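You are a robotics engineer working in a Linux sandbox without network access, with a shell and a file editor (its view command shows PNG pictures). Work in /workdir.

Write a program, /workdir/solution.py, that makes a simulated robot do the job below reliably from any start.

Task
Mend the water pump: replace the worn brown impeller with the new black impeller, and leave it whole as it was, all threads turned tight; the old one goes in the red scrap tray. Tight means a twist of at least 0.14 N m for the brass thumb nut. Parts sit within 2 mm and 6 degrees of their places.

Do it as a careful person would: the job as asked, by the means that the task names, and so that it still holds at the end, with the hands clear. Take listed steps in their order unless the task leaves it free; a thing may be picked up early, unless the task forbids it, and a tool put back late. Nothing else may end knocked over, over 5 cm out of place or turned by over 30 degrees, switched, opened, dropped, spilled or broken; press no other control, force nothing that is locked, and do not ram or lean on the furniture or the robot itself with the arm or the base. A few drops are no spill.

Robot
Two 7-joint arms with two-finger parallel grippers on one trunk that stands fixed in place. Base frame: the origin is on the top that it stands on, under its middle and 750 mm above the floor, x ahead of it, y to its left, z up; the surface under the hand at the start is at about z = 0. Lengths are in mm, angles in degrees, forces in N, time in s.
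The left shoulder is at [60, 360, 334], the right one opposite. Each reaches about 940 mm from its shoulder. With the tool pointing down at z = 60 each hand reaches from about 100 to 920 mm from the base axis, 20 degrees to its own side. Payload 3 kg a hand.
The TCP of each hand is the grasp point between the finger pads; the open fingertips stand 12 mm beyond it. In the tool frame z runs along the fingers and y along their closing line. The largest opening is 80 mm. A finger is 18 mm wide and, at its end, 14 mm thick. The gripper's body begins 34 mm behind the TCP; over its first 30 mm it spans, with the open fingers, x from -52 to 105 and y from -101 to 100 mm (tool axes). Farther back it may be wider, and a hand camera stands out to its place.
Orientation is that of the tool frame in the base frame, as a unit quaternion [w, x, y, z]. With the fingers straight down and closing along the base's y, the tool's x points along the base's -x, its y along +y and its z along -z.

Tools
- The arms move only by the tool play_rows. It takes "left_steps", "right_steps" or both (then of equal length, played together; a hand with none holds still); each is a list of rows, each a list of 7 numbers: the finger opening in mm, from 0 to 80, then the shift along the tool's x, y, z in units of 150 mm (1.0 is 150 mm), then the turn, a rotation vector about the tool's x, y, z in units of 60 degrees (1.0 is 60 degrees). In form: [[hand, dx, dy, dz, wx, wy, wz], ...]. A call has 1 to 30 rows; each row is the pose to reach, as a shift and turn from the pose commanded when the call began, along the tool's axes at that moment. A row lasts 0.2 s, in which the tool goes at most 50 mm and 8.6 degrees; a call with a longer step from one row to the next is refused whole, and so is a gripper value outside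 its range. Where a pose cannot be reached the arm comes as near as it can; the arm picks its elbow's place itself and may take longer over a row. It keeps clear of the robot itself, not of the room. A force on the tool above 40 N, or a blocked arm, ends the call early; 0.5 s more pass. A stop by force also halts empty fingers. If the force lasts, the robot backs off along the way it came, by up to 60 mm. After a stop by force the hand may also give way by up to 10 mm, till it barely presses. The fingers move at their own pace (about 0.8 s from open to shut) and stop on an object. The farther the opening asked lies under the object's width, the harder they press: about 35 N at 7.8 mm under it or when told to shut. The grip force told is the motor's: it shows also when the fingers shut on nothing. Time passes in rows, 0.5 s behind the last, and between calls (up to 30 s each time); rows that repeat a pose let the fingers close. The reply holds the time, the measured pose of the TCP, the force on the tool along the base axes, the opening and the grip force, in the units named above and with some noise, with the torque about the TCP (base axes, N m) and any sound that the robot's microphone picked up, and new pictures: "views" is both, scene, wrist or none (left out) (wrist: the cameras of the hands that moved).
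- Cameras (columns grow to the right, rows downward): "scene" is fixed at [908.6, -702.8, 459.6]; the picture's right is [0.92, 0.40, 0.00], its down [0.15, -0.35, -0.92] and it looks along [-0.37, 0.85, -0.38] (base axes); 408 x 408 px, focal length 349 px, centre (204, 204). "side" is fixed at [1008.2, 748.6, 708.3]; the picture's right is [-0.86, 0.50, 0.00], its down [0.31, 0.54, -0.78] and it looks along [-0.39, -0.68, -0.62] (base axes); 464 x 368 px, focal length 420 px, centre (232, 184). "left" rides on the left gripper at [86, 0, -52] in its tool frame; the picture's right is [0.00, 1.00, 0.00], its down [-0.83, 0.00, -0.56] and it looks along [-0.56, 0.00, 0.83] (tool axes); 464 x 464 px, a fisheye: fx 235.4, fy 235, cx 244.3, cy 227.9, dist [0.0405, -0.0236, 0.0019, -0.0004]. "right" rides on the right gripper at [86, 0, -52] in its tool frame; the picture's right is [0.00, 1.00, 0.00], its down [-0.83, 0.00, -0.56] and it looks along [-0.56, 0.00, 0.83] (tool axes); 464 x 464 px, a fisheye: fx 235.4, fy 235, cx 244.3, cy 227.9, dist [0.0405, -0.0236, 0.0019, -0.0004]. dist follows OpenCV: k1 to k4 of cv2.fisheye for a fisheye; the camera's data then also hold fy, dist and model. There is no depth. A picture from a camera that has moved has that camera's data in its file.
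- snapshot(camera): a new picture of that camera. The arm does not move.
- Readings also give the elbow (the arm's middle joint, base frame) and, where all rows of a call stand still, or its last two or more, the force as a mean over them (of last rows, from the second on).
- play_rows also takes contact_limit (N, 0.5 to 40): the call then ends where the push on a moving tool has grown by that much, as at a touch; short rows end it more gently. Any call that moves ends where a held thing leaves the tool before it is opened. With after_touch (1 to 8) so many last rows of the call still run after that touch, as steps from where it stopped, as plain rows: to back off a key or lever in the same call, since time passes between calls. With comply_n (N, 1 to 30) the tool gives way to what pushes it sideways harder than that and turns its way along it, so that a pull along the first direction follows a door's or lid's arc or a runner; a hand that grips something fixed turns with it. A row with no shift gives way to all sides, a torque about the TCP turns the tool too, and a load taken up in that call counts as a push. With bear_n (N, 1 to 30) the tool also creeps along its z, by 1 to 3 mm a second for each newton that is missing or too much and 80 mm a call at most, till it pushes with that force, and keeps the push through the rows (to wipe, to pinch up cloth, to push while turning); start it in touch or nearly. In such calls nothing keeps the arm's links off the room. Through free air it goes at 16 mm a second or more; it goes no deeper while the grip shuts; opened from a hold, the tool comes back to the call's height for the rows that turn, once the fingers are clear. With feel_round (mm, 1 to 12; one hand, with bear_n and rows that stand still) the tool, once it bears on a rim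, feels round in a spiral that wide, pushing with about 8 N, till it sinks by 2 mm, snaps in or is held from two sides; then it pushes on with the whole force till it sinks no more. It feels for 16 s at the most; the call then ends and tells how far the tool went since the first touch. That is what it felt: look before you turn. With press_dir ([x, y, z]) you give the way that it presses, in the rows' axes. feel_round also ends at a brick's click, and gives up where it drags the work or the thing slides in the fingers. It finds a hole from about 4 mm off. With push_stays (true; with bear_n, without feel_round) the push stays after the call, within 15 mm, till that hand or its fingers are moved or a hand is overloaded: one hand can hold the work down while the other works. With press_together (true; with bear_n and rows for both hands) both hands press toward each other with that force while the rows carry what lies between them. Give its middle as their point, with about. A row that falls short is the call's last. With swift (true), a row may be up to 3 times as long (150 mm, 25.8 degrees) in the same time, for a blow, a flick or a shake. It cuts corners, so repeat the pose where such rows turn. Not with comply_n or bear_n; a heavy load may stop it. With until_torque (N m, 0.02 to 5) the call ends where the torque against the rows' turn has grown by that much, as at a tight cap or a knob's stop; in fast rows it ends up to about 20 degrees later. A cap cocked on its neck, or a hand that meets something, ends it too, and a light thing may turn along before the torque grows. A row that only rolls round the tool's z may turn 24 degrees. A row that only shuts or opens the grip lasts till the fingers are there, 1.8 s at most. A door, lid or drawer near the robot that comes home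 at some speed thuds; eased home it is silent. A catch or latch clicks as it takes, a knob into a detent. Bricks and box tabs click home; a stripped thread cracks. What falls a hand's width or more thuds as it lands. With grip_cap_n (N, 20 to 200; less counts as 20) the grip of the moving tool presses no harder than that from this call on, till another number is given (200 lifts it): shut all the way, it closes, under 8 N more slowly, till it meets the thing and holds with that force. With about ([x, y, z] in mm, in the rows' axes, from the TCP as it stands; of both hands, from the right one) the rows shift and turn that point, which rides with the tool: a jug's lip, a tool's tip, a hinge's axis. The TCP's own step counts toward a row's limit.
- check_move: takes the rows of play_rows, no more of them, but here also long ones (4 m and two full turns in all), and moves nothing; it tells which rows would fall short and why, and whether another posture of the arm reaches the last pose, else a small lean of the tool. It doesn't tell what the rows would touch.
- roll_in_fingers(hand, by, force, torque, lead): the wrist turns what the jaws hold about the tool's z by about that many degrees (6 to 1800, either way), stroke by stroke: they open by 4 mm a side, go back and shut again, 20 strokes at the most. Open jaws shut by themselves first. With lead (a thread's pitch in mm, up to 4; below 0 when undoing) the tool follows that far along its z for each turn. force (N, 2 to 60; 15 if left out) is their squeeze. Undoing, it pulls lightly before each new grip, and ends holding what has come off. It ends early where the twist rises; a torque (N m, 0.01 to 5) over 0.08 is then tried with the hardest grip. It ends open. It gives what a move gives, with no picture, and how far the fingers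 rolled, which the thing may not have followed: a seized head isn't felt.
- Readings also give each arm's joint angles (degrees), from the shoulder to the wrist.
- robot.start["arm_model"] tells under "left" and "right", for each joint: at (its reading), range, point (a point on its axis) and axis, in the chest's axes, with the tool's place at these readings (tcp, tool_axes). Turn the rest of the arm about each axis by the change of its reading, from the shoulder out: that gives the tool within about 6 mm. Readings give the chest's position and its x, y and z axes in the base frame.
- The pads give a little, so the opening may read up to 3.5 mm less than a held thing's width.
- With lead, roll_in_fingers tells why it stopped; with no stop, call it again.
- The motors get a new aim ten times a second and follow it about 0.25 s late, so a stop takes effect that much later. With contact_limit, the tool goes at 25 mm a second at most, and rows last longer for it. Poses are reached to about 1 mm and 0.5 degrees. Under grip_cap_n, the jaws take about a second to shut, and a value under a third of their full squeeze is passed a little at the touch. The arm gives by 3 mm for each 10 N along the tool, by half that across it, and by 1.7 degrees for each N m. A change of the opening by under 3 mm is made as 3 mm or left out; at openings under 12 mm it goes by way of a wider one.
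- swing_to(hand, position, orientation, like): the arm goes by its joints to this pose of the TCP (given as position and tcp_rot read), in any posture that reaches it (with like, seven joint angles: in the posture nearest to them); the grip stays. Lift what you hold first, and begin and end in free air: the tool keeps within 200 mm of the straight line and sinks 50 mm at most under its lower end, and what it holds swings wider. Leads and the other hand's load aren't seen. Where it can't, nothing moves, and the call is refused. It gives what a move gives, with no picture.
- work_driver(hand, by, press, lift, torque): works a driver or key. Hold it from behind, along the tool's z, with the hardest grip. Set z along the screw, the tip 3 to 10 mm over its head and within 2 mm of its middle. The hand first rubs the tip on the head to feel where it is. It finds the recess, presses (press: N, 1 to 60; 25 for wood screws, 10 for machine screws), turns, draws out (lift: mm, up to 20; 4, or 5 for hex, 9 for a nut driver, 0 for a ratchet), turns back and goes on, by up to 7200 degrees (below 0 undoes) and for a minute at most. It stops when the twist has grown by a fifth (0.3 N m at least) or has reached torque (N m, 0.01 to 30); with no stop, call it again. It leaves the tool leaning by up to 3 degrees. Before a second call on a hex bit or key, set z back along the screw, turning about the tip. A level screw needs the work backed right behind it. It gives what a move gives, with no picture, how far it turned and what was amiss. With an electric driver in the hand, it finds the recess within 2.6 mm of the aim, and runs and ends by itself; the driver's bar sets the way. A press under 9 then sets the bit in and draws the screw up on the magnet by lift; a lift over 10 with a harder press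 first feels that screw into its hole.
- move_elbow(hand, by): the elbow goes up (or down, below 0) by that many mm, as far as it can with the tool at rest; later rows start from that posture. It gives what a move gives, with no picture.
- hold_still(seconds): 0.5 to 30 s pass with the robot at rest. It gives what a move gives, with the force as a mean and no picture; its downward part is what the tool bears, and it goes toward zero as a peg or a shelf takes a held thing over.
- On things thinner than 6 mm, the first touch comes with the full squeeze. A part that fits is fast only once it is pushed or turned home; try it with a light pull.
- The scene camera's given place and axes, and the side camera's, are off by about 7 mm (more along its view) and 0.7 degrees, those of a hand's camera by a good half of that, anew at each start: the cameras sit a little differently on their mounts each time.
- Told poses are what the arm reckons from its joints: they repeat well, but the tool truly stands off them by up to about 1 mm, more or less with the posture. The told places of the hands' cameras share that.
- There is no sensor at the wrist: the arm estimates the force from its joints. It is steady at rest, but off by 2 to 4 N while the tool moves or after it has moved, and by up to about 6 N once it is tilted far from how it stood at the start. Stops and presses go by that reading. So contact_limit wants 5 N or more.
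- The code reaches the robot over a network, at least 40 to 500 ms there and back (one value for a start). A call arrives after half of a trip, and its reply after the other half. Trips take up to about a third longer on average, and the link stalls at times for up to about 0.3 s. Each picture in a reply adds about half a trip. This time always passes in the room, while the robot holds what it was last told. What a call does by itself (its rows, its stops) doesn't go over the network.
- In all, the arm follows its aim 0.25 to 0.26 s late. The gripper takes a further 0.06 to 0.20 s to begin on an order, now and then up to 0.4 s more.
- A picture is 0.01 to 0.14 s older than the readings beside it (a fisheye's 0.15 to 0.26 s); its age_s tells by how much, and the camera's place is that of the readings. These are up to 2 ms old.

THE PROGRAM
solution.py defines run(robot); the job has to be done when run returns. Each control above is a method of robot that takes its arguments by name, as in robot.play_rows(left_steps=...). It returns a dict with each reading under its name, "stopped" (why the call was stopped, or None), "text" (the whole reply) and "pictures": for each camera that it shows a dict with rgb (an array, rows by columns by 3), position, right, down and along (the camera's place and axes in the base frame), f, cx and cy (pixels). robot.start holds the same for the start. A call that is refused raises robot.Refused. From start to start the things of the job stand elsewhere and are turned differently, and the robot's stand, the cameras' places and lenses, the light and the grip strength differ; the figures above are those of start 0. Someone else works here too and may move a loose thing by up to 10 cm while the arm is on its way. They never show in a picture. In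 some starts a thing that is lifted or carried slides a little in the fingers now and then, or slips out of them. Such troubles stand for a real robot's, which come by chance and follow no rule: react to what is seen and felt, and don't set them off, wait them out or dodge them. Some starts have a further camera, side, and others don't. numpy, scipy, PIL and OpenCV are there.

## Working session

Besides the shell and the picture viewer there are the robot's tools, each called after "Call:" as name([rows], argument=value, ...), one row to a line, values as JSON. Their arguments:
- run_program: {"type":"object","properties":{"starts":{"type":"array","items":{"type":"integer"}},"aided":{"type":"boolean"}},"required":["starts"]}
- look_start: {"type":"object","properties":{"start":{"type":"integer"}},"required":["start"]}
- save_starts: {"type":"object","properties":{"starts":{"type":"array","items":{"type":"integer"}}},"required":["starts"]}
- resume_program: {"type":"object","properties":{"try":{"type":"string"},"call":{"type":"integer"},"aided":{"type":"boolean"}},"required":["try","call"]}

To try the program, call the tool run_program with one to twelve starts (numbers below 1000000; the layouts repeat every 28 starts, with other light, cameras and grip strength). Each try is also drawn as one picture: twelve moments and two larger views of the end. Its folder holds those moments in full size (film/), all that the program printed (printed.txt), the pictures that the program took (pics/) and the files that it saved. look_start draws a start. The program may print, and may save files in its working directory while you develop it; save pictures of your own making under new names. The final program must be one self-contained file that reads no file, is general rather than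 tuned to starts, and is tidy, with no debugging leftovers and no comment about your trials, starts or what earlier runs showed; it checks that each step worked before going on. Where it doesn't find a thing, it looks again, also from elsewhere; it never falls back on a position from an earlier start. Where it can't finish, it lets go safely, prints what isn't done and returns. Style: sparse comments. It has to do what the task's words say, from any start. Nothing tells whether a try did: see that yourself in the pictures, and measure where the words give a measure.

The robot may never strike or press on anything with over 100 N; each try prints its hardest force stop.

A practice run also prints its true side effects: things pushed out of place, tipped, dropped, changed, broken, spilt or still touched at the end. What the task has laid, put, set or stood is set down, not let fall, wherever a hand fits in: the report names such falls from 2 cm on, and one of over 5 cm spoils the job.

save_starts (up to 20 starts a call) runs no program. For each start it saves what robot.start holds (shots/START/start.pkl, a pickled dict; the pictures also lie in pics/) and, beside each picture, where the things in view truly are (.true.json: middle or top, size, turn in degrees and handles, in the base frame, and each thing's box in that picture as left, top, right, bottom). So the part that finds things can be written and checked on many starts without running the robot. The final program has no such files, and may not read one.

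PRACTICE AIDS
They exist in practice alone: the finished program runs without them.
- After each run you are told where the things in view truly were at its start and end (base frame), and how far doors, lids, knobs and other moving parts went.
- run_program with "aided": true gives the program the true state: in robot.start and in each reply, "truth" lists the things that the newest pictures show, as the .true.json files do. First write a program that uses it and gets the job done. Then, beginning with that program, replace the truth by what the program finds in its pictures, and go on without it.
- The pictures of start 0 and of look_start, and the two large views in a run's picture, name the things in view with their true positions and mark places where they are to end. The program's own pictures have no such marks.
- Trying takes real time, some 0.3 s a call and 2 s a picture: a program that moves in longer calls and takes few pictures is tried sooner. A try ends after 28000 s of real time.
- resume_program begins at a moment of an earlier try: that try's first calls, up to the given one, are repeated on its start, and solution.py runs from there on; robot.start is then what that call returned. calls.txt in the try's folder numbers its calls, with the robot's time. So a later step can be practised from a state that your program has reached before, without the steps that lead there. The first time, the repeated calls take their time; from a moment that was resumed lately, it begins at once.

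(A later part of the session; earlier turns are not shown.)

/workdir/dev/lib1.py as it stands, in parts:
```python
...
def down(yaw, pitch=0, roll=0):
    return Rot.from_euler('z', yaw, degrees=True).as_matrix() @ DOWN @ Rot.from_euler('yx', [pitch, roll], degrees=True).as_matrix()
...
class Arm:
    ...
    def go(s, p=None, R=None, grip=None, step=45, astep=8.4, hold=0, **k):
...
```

```bash
cd /workdir && cat dev/e7.py && cat vis.py && cat kin.py && cat mos.py && cat lg.sh && cat tmp/tab.txt
```

```text
def run(robot):
    a = Arm(robot, 'right'); l = Arm(robot, 'left')
    l.go([450, 520, 380])
    P = np.array(find(robot.start, 'housing')[0]['centre'])
    ns = [np.array(t['centre']) for t in find(robot.start, 'nut')]
    psi = [wrap(np.degrees(np.arctan2(*(n - P)[1::-1])), 70) for n in ns]
    k = int(np.argmin([abs(p - 40) for p in psi])); N = ns[k] * [1, 1, 0]; psi = psi[k]
    A, B, nl, ns_, W = {440: (8, 2.5, 1, 1, 24), 456: (8, 2.5, 2, 1, 24), 458: (10, 3.5, 1, 1, 24), 546: (7, 2.0, 2, 1, 24), 517: (8, 3.5, 2, 1, 26), 574: (7, 2.5, 2, 2, 24)}[int(P[0])]
    print(A, B, nl, ns_, W)
    def snap(tag, key='nut'):
        o = robot.snapshot(camera='right'); 
        for t in o.get('truth', []):
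            if key in t['name'] and np.hypot(*(np.array(t['centre']) - N)[:2]) < 40: print(tag, a.o['t'], '%.0f' % (time.time() - t0), t['centre'], t['yaw'], t['tilt'], a.w, a.p - a.cp, a.f, extra(a.o))
        return o
    t0 = time.time()
    a.go(N + [0, 0, 150], down(psi - 10), grip=30)
    a.go(N + [0, 0, 72], step=20)
    a.rows([[0] + [0] * 6] + [[0, 0, 0, 0, 0, 0, -20 * j] for j in (1, 2)] + [[W, 0, 0, 0, 0, 0, -40]]); snap('loosened')
    def rub(sign):
        n = 28 // (2 * (nl + ns_))
        pts = [(-A, -B * sign), (A, -B * sign), (A, B * sign), (-A, B * sign)]
        rows = [[W, -A, 0, 0, 0, 0, 0]]; last = np.array([-A, 0.])
        for i in range(4 * n):
            q = np.array(pts[i % 4]); m = nl if i % 2 else ns_
            for j in range(1, m + 1): rows.append([W, *(last + (q - last) * j / m), 0, 0, 0, 0])
            last = q
        rows.append([W, 0, 0, 0, 0, 0, 0])
        a.rows(rows)
    for i in range(6):
        rub(1); snap('off')
    for i in range(6):
        rub(-1); snap('on')
import numpy as np, cv2, json
def load(f):
    c=json.load(open(f[:-4]+'.json')); c={k:(np.array(v) if isinstance(v,list) else v) for k,v in c.items()}
    c['rgb']=cv2.imread(f)[:,:,::-1].copy(); return c
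def project(c,P):
    d=np.asarray(P,float)-c['position']
    x,y,z=d@c['right'],d@c['down'],d@c['along']
    if 'dist' in c:
        r=np.hypot(x,y)+1e-9; t=np.arctan2(r,z); k=c['dist']; t2=t*t
        s=t*(1+t2*(k[0]+t2*(k[1]+t2*(k[2]+t2*k[3]))))/r
        return np.stack([c['cx']+c['f']*x*s,c['cy']+c['fy']*y*s],-1)
    return np.stack([c['cx']+c['f']*x/z,c['cy']+c['f']*y/z],-1)
def ortho(c,o,u,v,ur,vr,res,off=0.5,grid=10):
    U,V=np.meshgrid(np.arange(ur[0],ur[1],res),np.arange(vr[0],vr[1],res))
    P=np.asarray(o,float)+U[...,None]*np.asarray(u,float)+V[...,None]*np.asarray(v,float)
    q=(project(c,P)-off).astype(np.float32)
    im=cv2.remap(c['rgb'],q[...,0],q[...,1],cv2.INTER_CUBIC)
    if grid:
        ov=im.copy()
        for a in range(int(np.ceil(ur[0]/grid))*grid,int(ur[1]),grid):
            x=int(round((a-ur[0])/res)); cv2.line(ov,(x,0),(x,im.shape[0]),(255,0,0) if a==0 else (0,255,0),1)
        for a in range(int(np.ceil(vr[0]/grid))*grid,int(vr[1]),grid):
            x=int(round((a-vr[0])/res)); cv2.line(ov,(0,x),(im.shape[1],x),(255,0,0) if a==0 else (0,255,0),1)
        im=cv2.addWeighted(im,.75,ov,.25,0)
        for a in range(int(np.ceil(ur[0]/grid/2))*grid*2,int(ur[1]),grid*2): cv2.putText(im,str(a),(int((a-ur[0])/res)-8,12),0,.4,(255,255,0),1)
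        for a in range(int(np.ceil(vr[0]/grid/2))*grid*2,int(vr[1]),grid*2): cv2.putText(im,str(a),(2,int((a-vr[0])/res)+4),0,.4,(255,255,0),1)
    return im
def save(f,im): cv2.imwrite(f,np.ascontiguousarray(im[:,:,::-1]))
def gam(im,g=.6): return (255*(im/255.)**g).astype(np.uint8)
import numpy as np, pickle, json, glob
from scipy.spatial.transform import Rotation as Rot
from scipy.optimize import least_squares
st=pickle.load(open('shots/0/start.pkl','rb'))
DOWN=np.diag([-1.,1,-1])
def down(yaw,pitch=0): return Rot.from_euler('z',yaw,degrees=True).as_matrix()@DOWN@Rot.from_euler('y',pitch,degrees=True).as_matrix()
def fk(q,h='right'):
    m=st['arm_model'][h]; R=np.eye(3); t=np.zeros(3); pts=[]
    for i in range(7):
        a=np.array(m['axis'][i]); p=np.array(m['point'][i]); pts.append(R@p+t+[0,0,334])
        r=Rot.from_rotvec(a/np.linalg.norm(a)*np.radians(q[i]-m['at'][i])).as_matrix()
        t=t+R@(p-r@p); R=R@r
    return R@np.array(m['tcp'])+t+[0,0,334], R@np.array(m['tool_axes']).T, pts
def ik(p,R,q0,h='right'):
    rg=np.array(st['arm_model'][h]['range'])
    def f(q):
        a,b,_=fk(q,h); return np.r_[a-p,200*Rot.from_matrix(b@R.T).as_rotvec(),0.003*(q-q0)]
    s=least_squares(f,np.clip(q0,rg[:,0]+3,rg[:,1]-3),bounds=(rg[:,0]+2,rg[:,1]-2),max_nfev=40)
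    return s.x,np.linalg.norm(s.fun[:6])
def layout(s):
    d={}
    for f in glob.glob(f'shots/{s}/pics/*.true.json'):
        for t in json.load(open(f))['things']:
            if 'centre' in t: d[t['name']]=t
    return d
if __name__=='__main__':
    np.set_printoptions(suppress=True,precision=0,linewidth=200)
    for s in [0,2,4,5,6,12,16,19,21]:
        d=layout(s); P=np.array(d['cream pump housing']['centre']); y=d['cream pump housing']['yaw']
        print(s,P,y)
        for h in (y,y-180):
            for q7 in (80,-170):
                q,e=ik(P,down(h+180,45),np.array([35,30,0,100,0,55,q7])); 
                if e<2: print('   pump',h,q,round(e,1),fk(q)[2][3])
    for h in range(-180,180,30):
        for q7 in (80,-170):
            q,e=ik(np.array([445,-300,24.]),down(h+180,45),np.array([10,30,0,110,0,55,q7])); 
            if e<2: print('board',h,q,round(e,1),fk(q)[2][3])
    for y in (300,400,440,500):
      for pit in (0,-25,25,45):
        for h in (50,90):
          for q7 in (100,-20):
            q,e=ik(np.array([540,y,20.]),down(h+180*(pit>0),pit),np.array([55,60,0,50,0,70,q7])); 
            if e<2: print('tray',y,pit,h,q,round(e,1)); break
import sys,cv2,numpy as np,glob,os
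# mos.py out cols scale files... [crop x0,y0,x1,y1 through env CROP]
out,cols,sc=sys.argv[1],int(sys.argv[2]),float(sys.argv[3]); fs=sys.argv[4:]
ims=[]
for f in fs:
    im=cv2.imread(f)
    if os.environ.get('CROP'):
        x0,y0,x1,y1=map(int,os.environ['CROP'].split(',')); im=im[y0:y1,x0:x1]
    if os.environ.get('GAMMA'):
        im=(255*(im/255.)**float(os.environ['GAMMA'])).astype(np.uint8)
    im=cv2.resize(im,None,fx=sc,fy=sc,interpolation=cv2.INTER_CUBIC if sc>1 else cv2.INTER_AREA)
    cv2.putText(im,os.path.basename(f)[:-4],(5,18),0,0.55,(0,255,255),1)
    ims.append(im)
h=max(i.shape[0] for i in ims); w=max(i.shape[1] for i in ims)
rows=(len(ims)+cols-1)//cols
M=np.zeros((rows*h,cols*w,3),np.uint8)
for k,i in enumerate(ims): M[k//cols*h:k//cols*h+i.shape[0],k%cols*w:k%cols*w+i.shape[1]]=i
cv2.imwrite(out,M)
#!/bin/bash
sed 's/  */ /g; s/\[ /[/g; s/ \]/]/g; s/ \[\]$//' $1/log.txt | cut -c1-${2:-330}
== 0 ['scene', 'right', 'left', 'side'] [482.1, 436.4, 307.7] [484.3, -27.8, 372.0] [0.0, 0.0, 333.8] [0.0, 0.0, 1.0, 0.0] [0.0, 0.0, 1.0, 0.0]
    black impeller [695.0, -199.0, 20.0] [43.0, 48.0, 22.0] -130.0 0 [9.0, 31.0]
    blue slinger ring [440.0, 137.0, 81.0] [32.0, 32.0, 10.0] 139.0 0 [76.0, 86.0]
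    brass thumb nut [376.0, 139.0, 59.0] [22.0, 22.0, 20.0] 139.0 0 [49.0, 69.0]
    brass thumb nut [428.0, 200.0, 59.0] [22.0, 22.0, 20.0] 139.0 0 [49.0, 69.0]
    brass thumb nut [451.0, 74.0, 59.0] [22.0, 22.0, 20.0] 139.0 0 [49.0, 69.0]
    brass thumb nut [504.0, 134.0, 59.0] [22.0, 22.0, 20.0] 139.0 0 [49.0, 69.0]
    cream pump housing [440.0, 137.0, 59.0] [122.0, 102.0, 34.0] 139.0 0 [42.0, 76.0]
    new part board [648.0, -199.0, 11.0] [120.0, 110.0, 21.0] 88.0 0 [0.0, 21.0]
    pump board [445.0, -200.0, 5.0] [240.0, 260.0, 9.0] 90.0 0 [0.0, 9.0]
    red scrap tray [538.0, 387.0, 15.0] [150.0, 120.0, 30.0] 91.0 0 [0.0, 30.0]
    spark plug block [426.0, 745.0, 15.0] [108.0, 36.0, 30.0] 0.0 0 [0.0, 30.0]
    used spark plug [390.0, 745.0, 45.0] [24.0, 21.0, 81.0] 0.0 0 [4.0, 85.0]
    used spark plug [426.0, 745.0, 45.0] [24.0, 21.0, 81.0] 0.0 0 [4.0, 85.0]
    water pump base [440.0, 137.0, 63.0] [200.0, 150.0, 125.0] 139.0 0 [0.0, 125.0]
    water pump leaflet [183.0, -18.0, 133.0] [420.0, 193.0, 265.0] 88.0 0 [0.0, 265.0]
== 1 ['scene', 'right', 'left', 'side'] [616.7, 303.8, 384.5] [603.9, -254.7, 321.6] [-0.1, -0.1, 334.0] [0.001, 0.0, 1.0, 0.0] [0.0, 0.0, 1.0, 0.0]
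    black impeller [709.0, -316.0, 18.0] [43.0, 48.0, 22.0] -79.0 18 [-1.0, 37.0]
    blue slinger ring [408.0, -4.0, 81.0] [32.0, 32.0, 10.0] 73.0 0 [76.0, 86.0]
    brass thumb nut [355.0, -40.0, 59.0] [22.0, 22.0, 20.0] 73.0 0 [49.0, 69.0]
    brass thumb nut [385.0, 55.0, 59.0] [22.0, 22.0, 20.0] 73.0 0 [49.0, 69.0]
    brass thumb nut [432.0, -64.0, 59.0] [22.0, 22.0, 20.0] 73.0 0 [49.0, 69.0]
    brass thumb nut [461.0, 31.0, 59.0] [22.0, 22.0, 20.0] 73.0 0 [49.0, 69.0]
    cream pump housing [408.0, -4.0, 59.0] [122.0, 102.0, 34.0] 73.0 0 [42.0, 76.0]
    new part board [645.0, -295.0, 11.0] [120.0, 110.0, 21.0] 90.0 0 [0.0, 21.0]
    pump board [445.0, -300.0, 5.0] [240.0, 260.0, 9.0] 90.0 0 [0.0, 9.0]
    red scrap tray [550.0, 316.0, 15.0] [150.0, 120.0, 30.0] 91.0 0 [0.0, 30.0]
    water pump base [408.0, -4.0, 63.0] [200.0, 150.0, 125.0] 73.0 0 [0.0, 125.0]
== 2 ['scene', 'right', 'left', 'side'] [511.4, 176.9, 359.5] [501.5, -176.1, 392.2] [-0.1, -0.1, 333.9] [0.0, 0.0, 1.0, 0.0] [-0.001, 0.0, 1.0, 0.0]
    black impeller [697.0, -334.0, 20.0] [43.0, 48.0, 22.0] 68.0 0 [9.0, 31.0]
    blue slinger ring [456.0, 7.0, 81.0] [32.0, 32.0, 10.0] 26.0 0 [76.0, 86.0]
    brass thumb nut [394.0, 21.0, 59.0] [22.0, 22.0, 20.0] 26.0 0 [49.0, 69.0]
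    brass thumb nut [429.0, -51.0, 59.0] [22.0, 22.0, 20.0] 26.0 0 [49.0, 69.0]
    brass thumb nut [484.0, 64.0, 59.0] [22.0, 22.0, 20.0] 26.0 0 [49.0, 69.0]
    brass thumb nut [519.0, -7.0, 59.0] [22.0, 22.0, 20.0] 26.0 0 [49.0, 69.0]
    cream pump housing [456.0, 7.0, 59.0] [122.0, 102.0, 34.0] 26.0 0 [42.0, 76.0]
    new part board [645.0, -295.0, 11.0] [120.0, 110.0, 21.0] 90.0 0 [0.0, 21.0]
    pump board [445.0, -300.0, 5.0] [240.0, 260.0, 9.0] 90.0 0 [0.0, 9.0]
    red scrap tray [563.0, 305.0, 15.0] [150.0, 120.0, 30.0] 87.0 0 [0.0, 30.0]
    water pump base [456.0, 7.0, 63.0] [200.0, 150.0, 125.0] 26.0 0 [0.0, 125.0]
== 3 ['scene', 'right', 'left', 'side'] [522.7, 314.9, 358.1] [514.0, -118.5, 344.3] [0.2, -0.1, 334.0] [0.0, 0.0, 1.0, 0.0] [0.0, 0.0, 1.0, 0.0]
    black impeller [691.0, -207.0, 20.0] [43.0, 48.0, 22.0] -74.0 0 [9.0, 31.0]
    blue slinger ring [458.0, 127.0, 81.0] [32.0, 32.0, 10.0] 46.0 0 [76.0, 86.0]
    brass thumb nut [394.0, 119.0, 59.0] [22.0, 22.0, 20.0] 46.0 0 [49.0, 69.0]
    brass thumb nut [452.0, 63.0, 59.0] [22.0, 22.0, 20.0] 46.0 0 [49.0, 69.0]
    brass thumb nut [464.0, 190.0, 59.0] [22.0, 22.0, 20.0] 46.0 0 [49.0, 69.0]
    brass thumb nut [522.0, 135.0, 59.0] [22.0, 22.0, 20.0] 46.0 0 [49.0, 69.0]
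    cream pump housing [458.0, 127.0, 59.0] [122.0, 102.0, 34.0] 46.0 0 [42.0, 76.0]
    new part board [657.0, -195.0, 11.0] [120.0, 110.0, 21.0] 88.0 0 [0.0, 21.0]
    pump board [445.0, -200.0, 5.0] [240.0, 260.0, 9.0] 90.0 0 [0.0, 9.0]
    red scrap tray [543.0, 355.0, 15.0] [150.0, 120.0, 30.0] 92.0 0 [0.0, 30.0]
    water pump base [458.0, 127.0, 63.0] [200.0, 150.0, 125.0] 46.0 0 [0.0, 125.0]
    water pump leaflet [165.0, -7.0, 133.0] [420.0, 193.0, 265.0] 90.0 0 [0.0, 265.0]
== 4 ['scene', 'right', 'left', 'side'] [562.4, 307.0, 395.9] [560.0, -240.1, 348.0] [-0.1, -0.0, 334.0] [-0.001, 0.0, 1.0, 0.0] [0.0, 0.0, 1.0, 0.0]
    black impeller [696.0, -263.0, 20.0] [43.0, 48.0, 22.0] 24.0 0 [9.0, 31.0]
    blue slinger ring [546.0, 16.0, 81.0] [32.0, 32.0, 10.0] 163.0 0 [76.0, 86.0]
    brass thumb nut [486.0, -8.0, 59.0] [22.0, 22.0, 20.0] 163.0 0 [49.0, 69.0]
    brass thumb nut [510.0, 69.0, 59.0] [22.0, 22.0, 20.0] 163.0 0 [49.0, 69.0]
    brass thumb nut [582.0, -36.0, 59.0] [22.0, 22.0, 20.0] 163.0 0 [49.0, 69.0]
    brass thumb nut [605.0, 40.0, 59.0] [22.0, 22.0, 20.0] 163.0 0 [49.0, 69.0]
    cream pump housing [546.0, 16.0, 59.0] [122.0, 102.0, 34.0] 163.0 0 [42.0, 76.0]
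    new part board [645.0, -295.0, 11.0] [120.0, 110.0, 21.0] 90.0 0 [0.0, 21.0]
    pump board [445.0, -300.0, 5.0] [240.0, 260.0, 9.0] 90.0 0 [0.0, 9.0]
    red scrap tray [542.0, 287.0, 15.0] [150.0, 120.0, 30.0] 92.0 0 [0.0, 30.0]
    water pump base [546.0, 16.0, 63.0] [200.0, 150.0, 125.0] 163.0 0 [0.0, 125.0]
== 5 ['scene', 'right', 'left', 'side'] [513.0, 256.5, 313.4] [487.0, -212.7, 377.2] [0.1, -0.2, 333.9] [0.0, -0.001, 1.0, 0.0] [0.0, 0.0, 1.0, -0.001]
    black impeller [709.0, -291.0, 20.0] [43.0, 48.0, 22.0] -85.0 0 [9.0, 31.0]
    blue slinger ring [517.0, 7.0, 81.0] [32.0, 32.0, 10.0] 102.0 0 [76.0, 86.0]
    brass thumb nut [467.0, 47.0, 59.0] [22.0, 22.0, 20.0] 102.0 0 [49.0, 69.0]
    brass thumb nut [489.0, -51.0, 59.0] [22.0, 22.0, 20.0] 102.0 0 [49.0, 69.0]
    brass thumb nut [545.0, 64.0, 59.0] [22.0, 22.0, 20.0] 102.0 0 [49.0, 69.0]
    brass thumb nut [567.0, -33.0, 59.0] [22.0, 22.0, 20.0] 102.0 0 [49.0, 69.0]
    cream pump housing [517.0, 7.0, 59.0] [122.0, 102.0, 34.0] 102.0 0 [42.0, 76.0]
    new part board [662.0, -334.0, 11.0] [120.0, 110.0, 21.0] 84.0 0 [0.0, 21.0]
    pump board [445.0, -350.0, 5.0] [240.0, 260.0, 9.0] 90.0 0 [0.0, 9.0]
    red scrap tray [552.0, 231.0, 15.0] [150.0, 120.0, 30.0] 89.0 0 [0.0, 30.0]
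    used spark plug [426.0, 595.0, 45.0] [24.0, 21.0, 81.0] 0.0 0 [4.0, 85.0]
    water pump base [517.0, 7.0, 63.0] [200.0, 150.0, 125.0] 102.0 0 [0.0, 125.0]
== 6 ['scene', 'right', 'left', 'side'] [515.3, 357.5, 327.1] [661.7, -212.1, 326.2] [0.0, -0.1, 334.0] [0.0, 0.0, 1.0, 0.0] [0.0, 0.0, 1.0, 0.0]
    black impeller [708.0, -255.0, 11.0] [43.0, 48.0, 22.0] 84.0 0 [0.0, 22.0]
    blue slinger ring [574.0, 108.0, 81.0] [32.0, 32.0, 10.0] 113.0 0 [76.0, 86.0]
    brass thumb nut [518.0, 139.0, 59.0] [22.0, 22.0, 20.0] 113.0 0 [49.0, 69.0]
    brass thumb nut [556.0, 47.0, 59.0] [22.0, 22.0, 20.0] 113.0 0 [49.0, 69.0]
    brass thumb nut [592.0, 170.0, 59.0] [22.0, 22.0, 20.0] 113.0 0 [49.0, 69.0]
    brass thumb nut [630.0, 78.0, 59.0] [22.0, 22.0, 20.0] 113.0 0 [49.0, 69.0]
    cream pump housing [574.0, 108.0, 59.0] [122.0, 102.0, 34.0] 113.0 0 [42.0, 76.0]
    new part board [660.0, -170.0, 11.0] [120.0, 110.0, 21.0] 96.0 0 [0.0, 21.0]
    pump board [445.0, -200.0, 5.0] [240.0, 260.0, 9.0] 90.0 0 [0.0, 9.0]
    red scrap tray [535.0, 394.0, 15.0] [150.0, 120.0, 30.0] 91.0 0 [0.0, 30.0]
    water pump base [574.0, 108.0, 63.0] [200.0, 150.0, 125.0] 113.0 0 [0.0, 125.0]
== 7 ['scene', 'right', 'left', 'side'] [529.6, 382.9, 383.9] [596.6, -130.4, 372.5] [0.0, -0.2, 333.9] [0.0, 0.0, 1.0, 0.0] [0.0, 0.0, 1.0, 0.0]
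    black impeller [677.0, -282.0, 19.0] [43.0, 48.0, 22.0] -106.0 24 [0.0, 38.0]
    blue slinger ring [448.0, 95.0, 81.0] [32.0, 32.0, 10.0] 101.0 0 [76.0, 86.0]
    brass thumb nut [399.0, 137.0, 59.0] [22.0, 22.0, 20.0] 101.0 0 [49.0, 69.0]
    brass thumb nut [418.0, 39.0, 59.0] [22.0, 22.0, 20.0] 101.0 0 [49.0, 69.0]
    brass thumb nut [478.0, 152.0, 59.0] [22.0, 22.0, 20.0] 101.0 0 [49.0, 69.0]
    brass thumb nut [497.0, 54.0, 59.0] [22.0, 22.0, 20.0] 101.0 0 [49.0, 69.0]
< truncated lines 223-296 >
...[42.0, 76.0]
    new part board [654.0, -269.0, 11.0] [120.0, 110.0, 21.0] 91.0 0 [0.0, 21.0]
    pump board [440.0, -282.0, 5.0] [240.0, 260.0, 9.0] 89.0 0 [0.0, 9.0]
    red scrap tray [548.0, 264.0, 15.0] [150.0, 120.0, 30.0] 89.0 0 [0.0, 30.0]
    water pump base [538.0, 9.0, 63.0] [200.0, 150.0, 125.0] 83.0 0 [0.0, 125.0]
== 14 ['scene', 'right', 'left', 'side'] [577.7, 257.5, 398.7] [661.4, -196.0, 316.0] [-0.0, 0.2, 334.0] [0.0, 0.0, 1.0, 0.0] [0.0, -0.001, 1.0, 0.0]
    black impeller [706.0, -293.0, 19.0] [43.0, 48.0, 22.0] -150.0 20 [-2.0, 40.0]
    blue slinger ring [463.0, 5.0, 81.0] [32.0, 32.0, 10.0] 122.0 0 [76.0, 86.0]
    brass thumb nut [402.0, 26.0, 59.0] [22.0, 22.0, 20.0] 122.0 0 [49.0, 69.0]
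    brass thumb nut [455.0, -59.0, 59.0] [22.0, 22.0, 20.0] 122.0 0 [49.0, 69.0]
    brass thumb nut [470.0, 69.0, 59.0] [22.0, 22.0, 20.0] 122.0 0 [49.0, 69.0]
    brass thumb nut [523.0, -16.0, 59.0] [22.0, 22.0, 20.0] 122.0 0 [49.0, 69.0]
    cream pump housing [463.0, 5.0, 59.0] [122.0, 102.0, 34.0] 122.0 0 [42.0, 76.0]
    new part board [645.0, -295.0, 11.0] [120.0, 110.0, 21.0] 90.0 0 [0.0, 21.0]
    pump board [445.0, -300.0, 5.0] [240.0, 260.0, 9.0] 90.0 0 [0.0, 9.0]
    red scrap tray [564.0, 288.0, 15.0] [150.0, 120.0, 30.0] 90.0 0 [0.0, 30.0]
    water pump base [463.0, 5.0, 63.0] [200.0, 150.0, 125.0] 122.0 0 [0.0, 125.0]
== 15 ['scene', 'right', 'left', 'side'] [556.4, 212.5, 404.0] [606.0, -279.7, 334.5] [0.1, 0.1, 334.0] [0.0, 0.0, 1.0, 0.0] [0.0, -0.001, 1.0, 0.0]
    black impeller [705.0, -291.0, 20.0] [43.0, 48.0, 22.0] 140.0 0 [9.0, 31.0]
    blue slinger ring [440.0, 23.0, 81.0] [32.0, 32.0, 10.0] 70.0 0 [76.0, 86.0]
    brass thumb nut [386.0, -11.0, 59.0] [22.0, 22.0, 20.0] 70.0 0 [49.0, 69.0]
    brass thumb nut [419.0, 83.0, 59.0] [22.0, 22.0, 20.0] 70.0 0 [49.0, 69.0]
    brass thumb nut [461.0, -38.0, 59.0] [22.0, 22.0, 20.0] 70.0 0 [49.0, 69.0]
    brass thumb nut [495.0, 56.0, 59.0] [22.0, 22.0, 20.0] 70.0 0 [49.0, 69.0]
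    cream pump housing [440.0, 23.0, 59.0] [122.0, 102.0, 34.0] 70.0 0 [42.0, 76.0]
    new part board [663.0, -302.0, 11.0] [120.0, 110.0, 21.0] 82.0 0 [0.0, 21.0]
    pump board [442.0, -327.0, 5.0] [240.0, 260.0, 9.0] 90.0 0 [0.0, 9.0]
    red scrap tray [538.0, 286.0, 15.0] [150.0, 120.0, 30.0] 91.0 0 [0.0, 30.0]
    water pump base [440.0, 23.0, 63.0] [200.0, 150.0, 125.0] 70.0 0 [0.0, 125.0]
== 16 ['scene', 'right', 'left', 'side'] [494.8, 338.4, 356.7] [621.8, -116.6, 313.1] [0.1, -0.0, 334.3] [0.0, 0.0, 1.0, 0.0] [0.0, 0.0, 1.0, 0.0]
    black impeller [700.0, -191.0, 20.0] [43.0, 48.0, 22.0] -54.0 0 [9.0, 31.0]
    blue slinger ring [559.0, 127.0, 81.0] [32.0, 32.0, 10.0] 124.0 0 [76.0, 86.0]
    brass thumb nut [498.0, 146.0, 59.0] [22.0, 22.0, 20.0] 124.0 0 [49.0, 69.0]
    brass thumb nut [554.0, 63.0, 59.0] [22.0, 22.0, 20.0] 124.0 0 [49.0, 69.0]
    brass thumb nut [564.0, 191.0, 59.0] [22.0, 22.0, 20.0] 124.0 0 [49.0, 69.0]
    brass thumb nut [621.0, 108.0, 59.0] [22.0, 22.0, 20.0] 124.0 0 [49.0, 69.0]
    cream pump housing [559.0, 127.0, 59.0] [122.0, 102.0, 34.0] 124.0 0 [42.0, 76.0]
    new part board [664.0, -185.0, 11.0] [120.0, 110.0, 21.0] 91.0 0 [0.0, 21.0]
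    pump board [445.0, -200.0, 5.0] [240.0, 260.0, 9.0] 90.0 0 [0.0, 9.0]
    red scrap tray [541.0, 382.0, 15.0] [150.0, 120.0, 30.0] 91.0 0 [0.0, 30.0]
    water pump base [559.0, 127.0, 63.0] [200.0, 150.0, 125.0] 124.0 0 [0.0, 125.0]
== 17 ['scene', 'right', 'left', 'side'] [567.0, 402.2, 366.4] [567.6, -177.0, 346.9] [0.0, 0.0, 334.0] [0.0, 0.0, 1.0, 0.0] [0.0, -0.001, 1.0, 0.0]
    black impeller [630.0, -158.0, 19.0] [43.0, 48.0, 22.0] -155.0 23 [-3.0, 41.0]
    blue slinger ring [591.0, 65.0, 81.0] [32.0, 32.0, 10.0] 101.0 0 [76.0, 86.0]
    brass thumb nut [542.0, 107.0, 59.0] [22.0, 22.0, 20.0] 101.0 0 [49.0, 69.0]
    brass thumb nut [561.0, 8.0, 59.0] [22.0, 22.0, 20.0] 101.0 0 [49.0, 69.0]
    brass thumb nut [621.0, 122.0, 59.0] [22.0, 22.0, 20.0] 101.0 0 [49.0, 69.0]
    brass thumb nut [640.0, 23.0, 59.0] [22.0, 22.0, 20.0] 101.0 0 [49.0, 69.0]
    cream pump housing [591.0, 65.0, 59.0] [122.0, 102.0, 34.0] 101.0 0 [42.0, 76.0]
    new part board [665.0, -220.0, 11.0] [120.0, 110.0, 21.0] 94.0 0 [0.0, 21.0]
    pump board [445.0, -200.0, 5.0] [240.0, 260.0, 9.0] 90.0 0 [0.0, 9.0]
    red scrap tray [549.0, 379.0, 15.0] [150.0, 120.0, 30.0] 90.0 0 [0.0, 30.0]
    water pump base [591.0, 65.0, 63.0] [200.0, 150.0, 125.0] 101.0 0 [0.0, 125.0]
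== 18 ['scene', 'right', 'left', 'side'] [474.6, 277.0, 315.8] [565.5, -225.8, 391.4] [-0.0, -0.1, 334.0] [0.0, 0.0, 1.0, 0.0] [0.0, 0.0, 1.0, 0.0]
    black impeller [652.0, -314.0, 20.0] [43.0, 48.0, 22.0] 80.0 0 [9.0, 31.0]
    blue slinger ring [455.0, 33.0, 81.0] [32.0, 32.0, 10.0] 48.0 0 [76.0, 86.0]
    brass thumb nut [392.0, 23.0, 59.0] [22.0, 22.0, 20.0] 48.0 0 [49.0, 69.0]
    brass thumb nut [451.0, -30.0, 59.0] [22.0, 22.0, 20.0] 48.0 0 [49.0, 69.0]
    brass thumb nut [459.0, 97.0, 59.0] [22.0, 22.0, 20.0] 48.0 0 [49.0, 69.0]
    brass thumb nut [518.0, 44.0, 59.0] [22.0, 22.0, 20.0] 48.0 0 [49.0, 69.0]
    cream pump housing [455.0, 33.0, 59.0] [122.0, 102.0, 34.0] 48.0 0 [42.0, 76.0]
    new part board [662.0, -315.0, 11.0] [120.0, 110.0, 21.0] 80.0 0 [0.0, 21.0]
    pump board [445.0, -300.0, 5.0] [240.0, 260.0, 9.0] 90.0 0 [0.0, 9.0]
    red scrap tray [557.0, 271.0, 15.0] [150.0, 120.0, 30.0] 89.0 0 [0.0, 30.0]
    water pump base [455.0, 33.0, 63.0] [200.0, 150.0, 125.0] 48.0 0 [0.0, 125.0]
    water pump leaflet [205.0, 77.0, 133.0] [420.0, 193.0, 265.0] 87.0 0 [0.0, 265.0]
== 19 ['scene', 'right', 'left', 'side'] [497.8, 391.9, 409.3] [656.1, -120.9, 324.2] [0.1, -0.1, 334.0] [-0.001, 0.0, 1.0, 0.0] [0.0, 0.0, 1.0, 0.0]
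    black impeller [653.0, -137.0, 20.0] [43.0, 48.0, 22.0] -156.0 0 [9.0, 31.0]
    blue slinger ring [552.0, 125.0, 81.0] [32.0, 32.0, 10.0] 36.0 0 [76.0, 86.0]
    brass thumb nut [488.0, 128.0, 59.0] [22.0, 22.0, 20.0] 36.0 0 [49.0, 69.0]
    brass thumb nut [535.0, 63.0, 59.0] [22.0, 22.0, 20.0] 36.0 0 [49.0, 69.0]
    brass thumb nut [569.0, 187.0, 59.0] [22.0, 22.0, 20.0] 36.0 0 [49.0, 69.0]
    brass thumb nut [616.0, 122.0, 59.0] [22.0, 22.0, 20.0] 36.0 0 [49.0, 69.0]
    cream pump housing [552.0, 125.0, 59.0] [122.0, 102.0, 34.0] 36.0 0 [42.0, 76.0]
    new part board [655.0, -196.0, 11.0] [120.0, 110.0, 21.0] 93.0 0 [0.0, 21.0]
    pump board [441.0, -208.0, 5.0] [240.0, 260.0, 9.0] 90.0 0 [0.0, 9.0]
    red scrap tray [553.0, 413.0, 15.0] [150.0, 120.0, 30.0] 91.0 0 [0.0, 30.0]
    water pump base [552.0, 125.0, 63.0] [200.0, 150.0, 125.0] 36.0 0 [0.0, 125.0]
== 20 ['scene', 'right', 'left', 'side'] [501.4, 152.8, 370.1] [530.6, -197.8, 334.2] [0.1, 0.1, 333.9] [0.0, 0.001, 1.0, 0.0] [0.0, 0.001, 1.0, 0.0]
    black impeller [701.0, -360.0, 17.0] [43.0, 48.0, 22.0] 150.0 17 [-2.0, 36.0]
    blue slinger ring [560.0, -14.0, 81.0] [32.0, 32.0, 10.0] 120.0 0 [76.0, 86.0]
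    brass thumb nut [501.0, 9.0, 59.0] [22.0, 22.0, 20.0] 120.0 0 [49.0, 69.0]
    brass thumb nut [551.0, -78.0, 59.0] [22.0, 22.0, 20.0] 120.0 0 [49.0, 69.0]
    brass thumb nut [570.0, 49.0, 59.0] [22.0, 22.0, 20.0] 120.0 0 [49.0, 69.0]
    brass thumb nut [620.0, -37.0, 59.0] [22.0, 22.0, 20.0] 120.0 0 [49.0, 69.0]
    cream pump housing [560.0, -14.0, 59.0] [122.0, 102.0, 34.0] 120.0 0 [42.0, 76.0]
    new part board [645.0, -295.0, 11.0] [120.0, 110.0, 21.0] 90.0 0 [0.0, 21.0]
    pump board [445.0, -300.0, 5.0] [240.0, 260.0, 9.0] 90.0 0 [0.0, 9.0]
    red scrap tray [537.0, 275.0, 15.0] [150.0, 120.0, 30.0] 90.0 0 [0.0, 30.0]
    water pump base [560.0, -14.0, 63.0] [200.0, 150.0, 125.0] 120.0 0 [0.0, 125.0]
    water pump leaflet [180.0, 35.0, 133.0] [420.0, 193.0, 265.0] 92.0 0 [0.0, 265.0]
== 21 ['scene', 'right', 'left', 'side'] [547.1, 152.6, 403.0] [614.0, -295.5, 342.7] [0.1, 0.1, 334.1] [0.0, 0.0, 1.0, 0.0] [0.0, 0.0, 1.0, 0.0]
    black impeller [707.0, -451.0, 17.0] [43.0, 48.0, 22.0] -81.0 19 [-3.0, 38.0]
    blue slinger ring [527.0, -85.0, 81.0] [32.0, 32.0, 10.0] 72.0 0 [76.0, 86.0]
    brass thumb nut [473.0, -120.0, 59.0] [22.0, 22.0, 20.0] 72.0 0 [49.0, 69.0]
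    brass thumb nut [504.0, -25.0, 59.0] [22.0, 22.0, 20.0] 72.0 0 [49.0, 69.0]
    brass thumb nut [550.0, -145.0, 59.0] [22.0, 22.0, 20.0] 72.0 0 [49.0, 69.0]
    brass thumb nut [580.0, -50.0, 59.0] [22.0, 22.0, 20.0] 72.0 0 [49.0, 69.0]
    cream pump housing [527.0, -85.0, 59.0] [122.0, 102.0, 34.0] 72.0 0 [42.0, 76.0]
    new part board [645.0, -395.0, 11.0] [120.0, 110.0, 21.0] 90.0 0 [0.0, 21.0]
    pump board [445.0, -400.0, 5.0] [240.0, 260.0, 9.0] 90.0 0 [0.0, 9.0]
    red scrap tray [548.0, 230.0, 15.0] [150.0, 120.0, 30.0] 90.0 0 [0.0, 30.0]
    water pump base [527.0, -85.0, 63.0] [200.0, 150.0, 125.0] 72.0 0 [0.0, 125.0]
== 22 ['scene', 'right', 'left', 'side'] [554.2, 175.4, 384.6] [595.0, -321.6, 392.6] [0.0, -0.1, 333.9] [0.0, 0.0, 1.0, -0.002] [0.0, 0.0, 1.0, 0.0]
    black impeller [684.0, -308.0, 20.0] [43.0, 48.0, 22.0] -165.0 0 [9.0, 31.0]
    blue slinger ring [514.0, -11.0, 81.0] [32.0, 32.0, 10.0] 38.0 0 [76.0, 86.0]
    brass thumb nut [450.0, -11.0, 59.0] [22.0, 22.0, 20.0] 38.0 0 [49.0, 69.0]
    brass thumb nut [500.0, -74.0, 59.0] [22.0, 22.0, 20.0] 38.0 0 [49.0, 69.0]
    brass thumb nut [528.0, 51.0, 59.0] [22.0, 22.0, 20.0] 38.0 0 [49.0, 69.0]
    brass thumb nut [578.0, -12.0, 59.0] [22.0, 22.0, 20.0] 38.0 0 [49.0, 69.0]
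    cream pump housing [514.0, -11.0, 59.0] [122.0, 102.0, 34.0] 38.0 0 [42.0, 76.0]
    new part board [653.0, -340.0, 11.0] [120.0, 110.0, 21.0] 91.0 0 [0.0, 21.0]
    pump board [445.0, -300.0, 5.0] [240.0, 260.0, 9.0] 90.0 0 [0.0, 9.0]
    red scrap tray [561.0, 259.0, 15.0] [150.0, 120.0, 30.0] 89.0 0 [0.0, 30.0]
    water pump base [514.0, -11.0, 63.0] [200.0, 150.0, 125.0] 38.0 0 [0.0, 125.0]
== 23 ['scene', 'right', 'left', 'side'] [511.3, 236.9, 390.8] [570.7, -286.1, 313.2] [0.0, 0.1, 334.0] [0.0, 0.0, 1.0, 0.0] [0.0, -0.001, 1.0, 0.0]
    black impeller [627.0, -242.0, 20.0] [43.0, 48.0, 22.0] -105.0 0 [9.0, 31.0]
    blue slinger ring [514.0, -7.0, 81.0] [32.0, 32.0, 10.0] 132.0 0 [76.0, 86.0]
    brass thumb nut [450.0, 4.0, 59.0] [22.0, 22.0, 20.0] 132.0 0 [49.0, 69.0]
    brass thumb nut [510.0, 57.0, 59.0] [22.0, 22.0, 20.0] 132.0 0 [49.0, 69.0]
    brass thumb nut [517.0, -71.0, 59.0] [22.0, 22.0, 20.0] 132.0 0 [49.0, 69.0]
    brass thumb nut [577.0, -18.0, 59.0] [22.0, 22.0, 20.0] 132.0 0 [49.0, 69.0]
    cream pump housing [514.0, -7.0, 59.0] [122.0, 102.0, 34.0] 132.0 0 [42.0, 76.0]
    new part board [652.0, -303.0, 11.0] [120.0, 110.0, 21.0] 84.0 0 [0.0, 21.0]
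    pump board [441.0, -325.0, 5.0] [240.0, 260.0, 9.0] 91.0 0 [0.0, 9.0]
    red scrap tray [544.0, 272.0, 15.0] [150.0, 120.0, 30.0] 91.0 0 [0.0, 30.0]
    water pump base [514.0, -7.0, 63.0] [200.0, 150.0, 125.0] 132.0 0 [0.0, 125.0]
== 24 ['scene', 'right', 'left', 'side'] [575.9, 175.1, 408.4] [507.6, -199.0, 380.1] [-0.1, -0.1, 334.1] [0.0, 0.0, 1.0, 0.001] [0.0, 0.001, 1.0, 0.0]
    black impeller [657.0, -229.0, 19.0] [43.0, 48.0, 22.0] -147.0 22 [-3.0, 40.0]
    blue slinger ring [558.0, -30.0, 81.0] [32.0, 32.0, 10.0] 72.0 0 [76.0, 86.0]
    brass thumb nut [504.0, -65.0, 59.0] [22.0, 22.0, 20.0] 72.0 0 [49.0, 69.0]
    brass thumb nut [535.0, 30.0, 59.0] [22.0, 22.0, 20.0] 72.0 0 [49.0, 69.0]
    brass thumb nut [580.0, -90.0, 59.0] [22.0, 22.0, 20.0] 72.0 0 [49.0, 69.0]
    brass thumb nut [611.0, 5.0, 59.0] [22.0, 22.0, 20.0] 72.0 0 [49.0, 69.0]
    cream pump housing [558.0, -30.0, 59.0] [122.0, 102.0, 34.0] 72.0 0 [42.0, 76.0]
    new part board [649.0, -295.0, 11.0] [120.0, 110.0, 21.0] 90.0 0 [0.0, 21.0]
    pump board [445.0, -300.0, 5.0] [240.0, 260.0, 9.0] 90.0 0 [0.0, 9.0]
    red scrap tray [547.0, 254.0, 15.0] [150.0, 120.0, 30.0] 89.0 0 [0.0, 30.0]
    water pump base [558.0, -30.0, 63.0] [200.0, 150.0, 125.0] 72.0 0 [0.0, 125.0]
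== 25 ['scene', 'right', 'left', 'side'] [478.9, 249.3, 390.8] [662.1, -207.7, 363.2] [-0.2, 0.1, 333.9] [-0.001, 0.0, 1.0, 0.0] [0.0, 0.001, 1.0, 0.0]
    black impeller [712.0, -323.0, 18.0] [43.0, 48.0, 22.0] -124.0 19 [-3.0, 38.0]
    blue slinger ring [507.0, 26.0, 81.0] [32.0, 32.0, 10.0] 49.0 0 [76.0, 86.0]
    brass thumb nut [444.0, 15.0, 59.0] [22.0, 22.0, 20.0] 49.0 0 [49.0, 69.0]
    brass thumb nut [505.0, -38.0, 59.0] [22.0, 22.0, 20.0] 49.0 0 [49.0, 69.0]
    brass thumb nut [510.0, 90.0, 59.0] [22.0, 22.0, 20.0] 49.0 0 [49.0, 69.0]
    brass thumb nut [570.0, 38.0, 59.0] [22.0, 22.0, 20.0] 49.0 0 [49.0, 69.0]
    cream pump housing [507.0, 26.0, 59.0] [122.0, 102.0, 34.0] 49.0 0 [42.0, 76.0]
    new part board [648.0, -322.0, 11.0] [120.0, 110.0, 21.0] 91.0 0 [0.0, 21.0]
    pump board [445.0, -300.0, 5.0] [240.0, 260.0, 9.0] 90.0 0 [0.0, 9.0]
    red scrap tray [549.0, 256.0, 15.0] [150.0, 120.0, 30.0] 89.0 0 [0.0, 30.0]
    water pump base [507.0, 26.0, 63.0] [200.0, 150.0, 125.0] 49.0 0 [0.0, 125.0]
== 26 ['scene', 'right', 'left', 'side'] [523.1, 251.7, 333.1] [540.1, -241.4, 396.1] [0.1, -0.0, 333.9] [0.0, 0.0, 1.0, 0.0] [0.001, -0.001, 1.0, 0.0]
    black impeller [592.0, -235.0, 20.0] [43.0, 48.0, 22.0] 89.0 0 [9.0, 31.0]
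    blue slinger ring [477.0, 11.0, 81.0] [32.0, 32.0, 10.0] 123.0 0 [76.0, 86.0]
    brass thumb nut [416.0, 31.0, 59.0] [22.0, 22.0, 20.0] 123.0 0 [49.0, 69.0]
    brass thumb nut [470.0, -52.0, 59.0] [22.0, 22.0, 20.0] 123.0 0 [49.0, 69.0]
    brass thumb nut [483.0, 75.0, 59.0] [22.0, 22.0, 20.0] 123.0 0 [49.0, 69.0]
    brass thumb nut [537.0, -9.0, 59.0] [22.0, 22.0, 20.0] 123.0 0 [49.0, 69.0]
    cream pump housing [477.0, 11.0, 59.0] [122.0, 102.0, 34.0] 123.0 0 [42.0, 76.0]
    new part board [661.0, -294.0, 11.0] [120.0, 110.0, 21.0] 90.0 0 [0.0, 21.0]
    pump board [445.0, -300.0, 5.0] [240.0, 260.0, 9.0] 90.0 0 [0.0, 9.0]
    red scrap tray [554.0, 275.0, 15.0] [150.0, 120.0, 30.0] 90.0 0 [0.0, 30.0]
    water pump base [477.0, 11.0, 63.0] [200.0, 150.0, 125.0] 123.0 0 [0.0, 125.0]
== 27 ['scene', 'right', 'left', 'side'] [529.5, 234.2, 343.9] [615.5, -234.0, 363.4] [0.0, -0.0, 334.0] [0.0, 0.0, 1.0, 0.0] [0.001, 0.002, 1.0, 0.001]
    black impeller [652.0, -246.0, 18.0] [43.0, 48.0, 22.0] -136.0 19 [-3.0, 39.0]
    blue slinger ring [469.0, 9.0, 81.0] [32.0, 32.0, 10.0] 100.0 0 [76.0, 86.0]
    brass thumb nut [422.0, 52.0, 59.0] [22.0, 22.0, 20.0] 100.0 0 [49.0, 69.0]
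    brass thumb nut [438.0, -47.0, 59.0] [22.0, 22.0, 20.0] 100.0 0 [49.0, 69.0]
    brass thumb nut [501.0, 65.0, 59.0] [22.0, 22.0, 20.0] 100.0 0 [49.0, 69.0]
    brass thumb nut [517.0, -33.0, 59.0] [22.0, 22.0, 20.0] 100.0 0 [49.0, 69.0]
    cream pump housing [469.0, 9.0, 59.0] [122.0, 102.0, 34.0] 100.0 0 [42.0, 76.0]
    new part board [652.0, -314.0, 11.0] [120.0, 110.0, 21.0] 93.0 0 [0.0, 21.0]
    pump board [445.0, -300.0, 5.0] [240.0, 260.0, 9.0] 90.0 0 [0.0, 9.0]
    red scrap tray [536.0, 267.0, 15.0] [150.0, 120.0, 30.0] 91.0 0 [0.0, 30.0]
    water pump base [469.0, 9.0, 63.0] [200.0, 150.0, 125.0] 100.0 0 [0.0, 125.0]
```

View /workdir/start0/pics/000_scene.png

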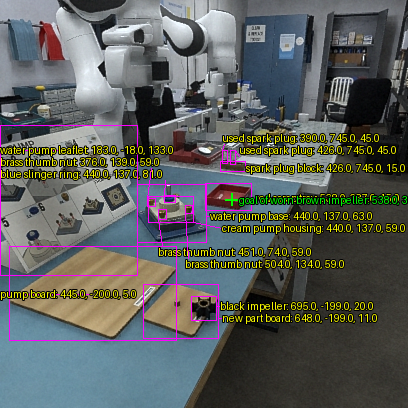

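View /workdir/start0/pics/000_right.png

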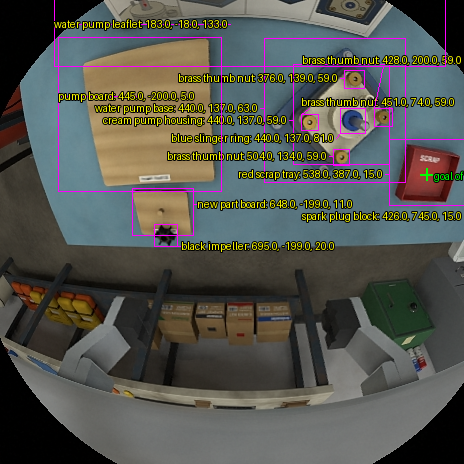

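```bash
cd /workdir && ls runs/003_start0/pics runs/004_start0/pics runs/005_start0/pics | grep png | tr '\n' ' '; python3 mos.py tmp/a.png 3 1 $(ls runs/003_start0/pics/*right.png | head -6)
```

```text
000_left.png 000_right.png 000_scene.png 000_side.png 004_right.png 006_right.png 008_right.png 011_right.png 013_right.png 016_right.png 018_right.png 020_right.png 023_right.png 026_right.png 028_right.png 031_right.png 033_right.png 035_right.png 000_left.png 000_right.png 000_scene.png 000_side.png 005_right.png 008_right.png 010_right.png 013_right.png 015_right.png 018_right.png 020_right.png 000_left.png 000_right.png 000_scene.png 000_side.png 006_right.png 008_right.png 012_right.png 015_right.png 018_right.png 021_right.png 024_right.png 027_right.png 030_right.png 033_right.png 
```

View /workdir/tmp/a.png

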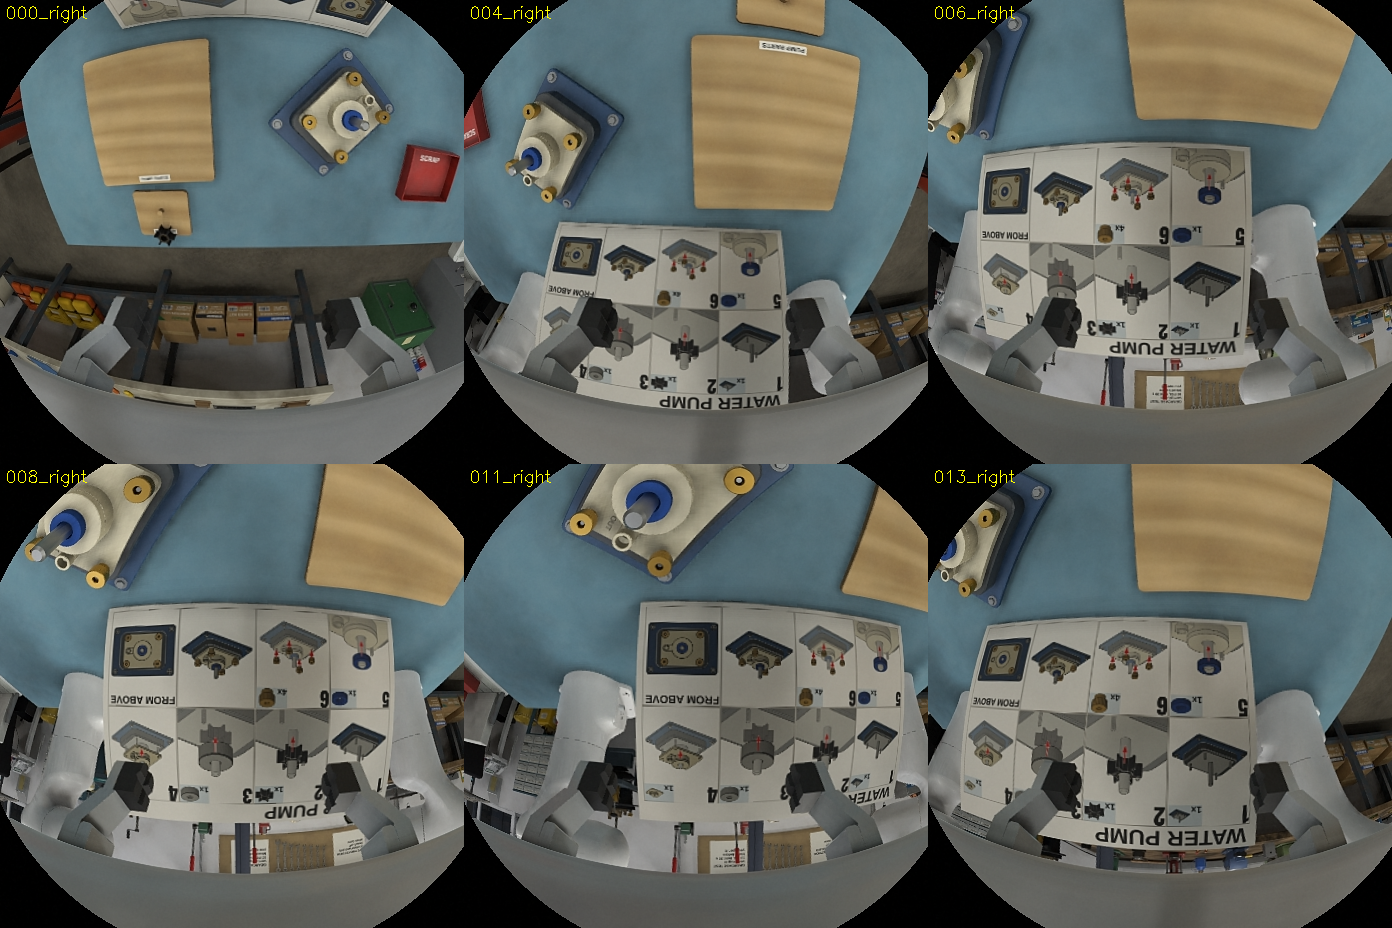

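```bash
cd /workdir && cat > dev/e8.py <<'EOF'
def run(robot):
    a = Arm(robot, 'right'); l = Arm(robot, 'left')
    l.go([450, 560, 380])
    a.go([480, -100, 280])
    def check(P, yaw, pitch):
        pts = []
        n = int(abs(yaw) // 30) + 1
        top = np.array([P[0], P[1], P[2] + 110.])
        for i in range(1, n + 1): pts.append((a.cp + (top - a.cp) * i / n, down(yaw * i / n, pitch * i / n)))
        pts.append((np.array(P, float), down(yaw, pitch)))
        rows = []; last = np.zeros(3)
        for p, R in pts:
            w = Rot.from_matrix(a.cR.T @ R).as_rotvec(degrees=True)
            n_ = np.linalg.norm(w)
            if n_ > 1e-6:
                alt = w * (1 - 360 / n_)
                if np.linalg.norm(alt - last) < np.linalg.norm(w - last): w = alt
            last = w
            rows.append([80, *(a.cR.T @ (p - a.cp) / 150), *(w / 60)])
        try: return robot.check_move(right_steps=[[float(v) for v in r] for r in rows])
        except robot.Refused as e: return {'text': 'REFUSED ' + str(e)}
    import json
    res = {}
    for P in [(410, 0, 57), (440, 137, 57), (552, 125, 57), (591, 65, 57), (560, -30, 57), (527, -85, 57), (600, 150, 57), (445, -200, 24), (445, -400, 24), (360, -480, 24), (540, -130, 24)]:
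        az = np.degrees(np.arctan2(P[1] + 360, P[0] - 60))
        for rel in range(-330, 61, 15):
            h = round(az) + rel
            o = check(P, h + 180, 45)
            res[str((P, rel))] = {k: v for k, v in o.items() if k not in ('pictures', 'truth')}
    json.dump(res, open('res.json', 'w'), default=str)
EOF
cat dev/lib1.py dev/e8.py > solution.py
```

```text
(no output)
```

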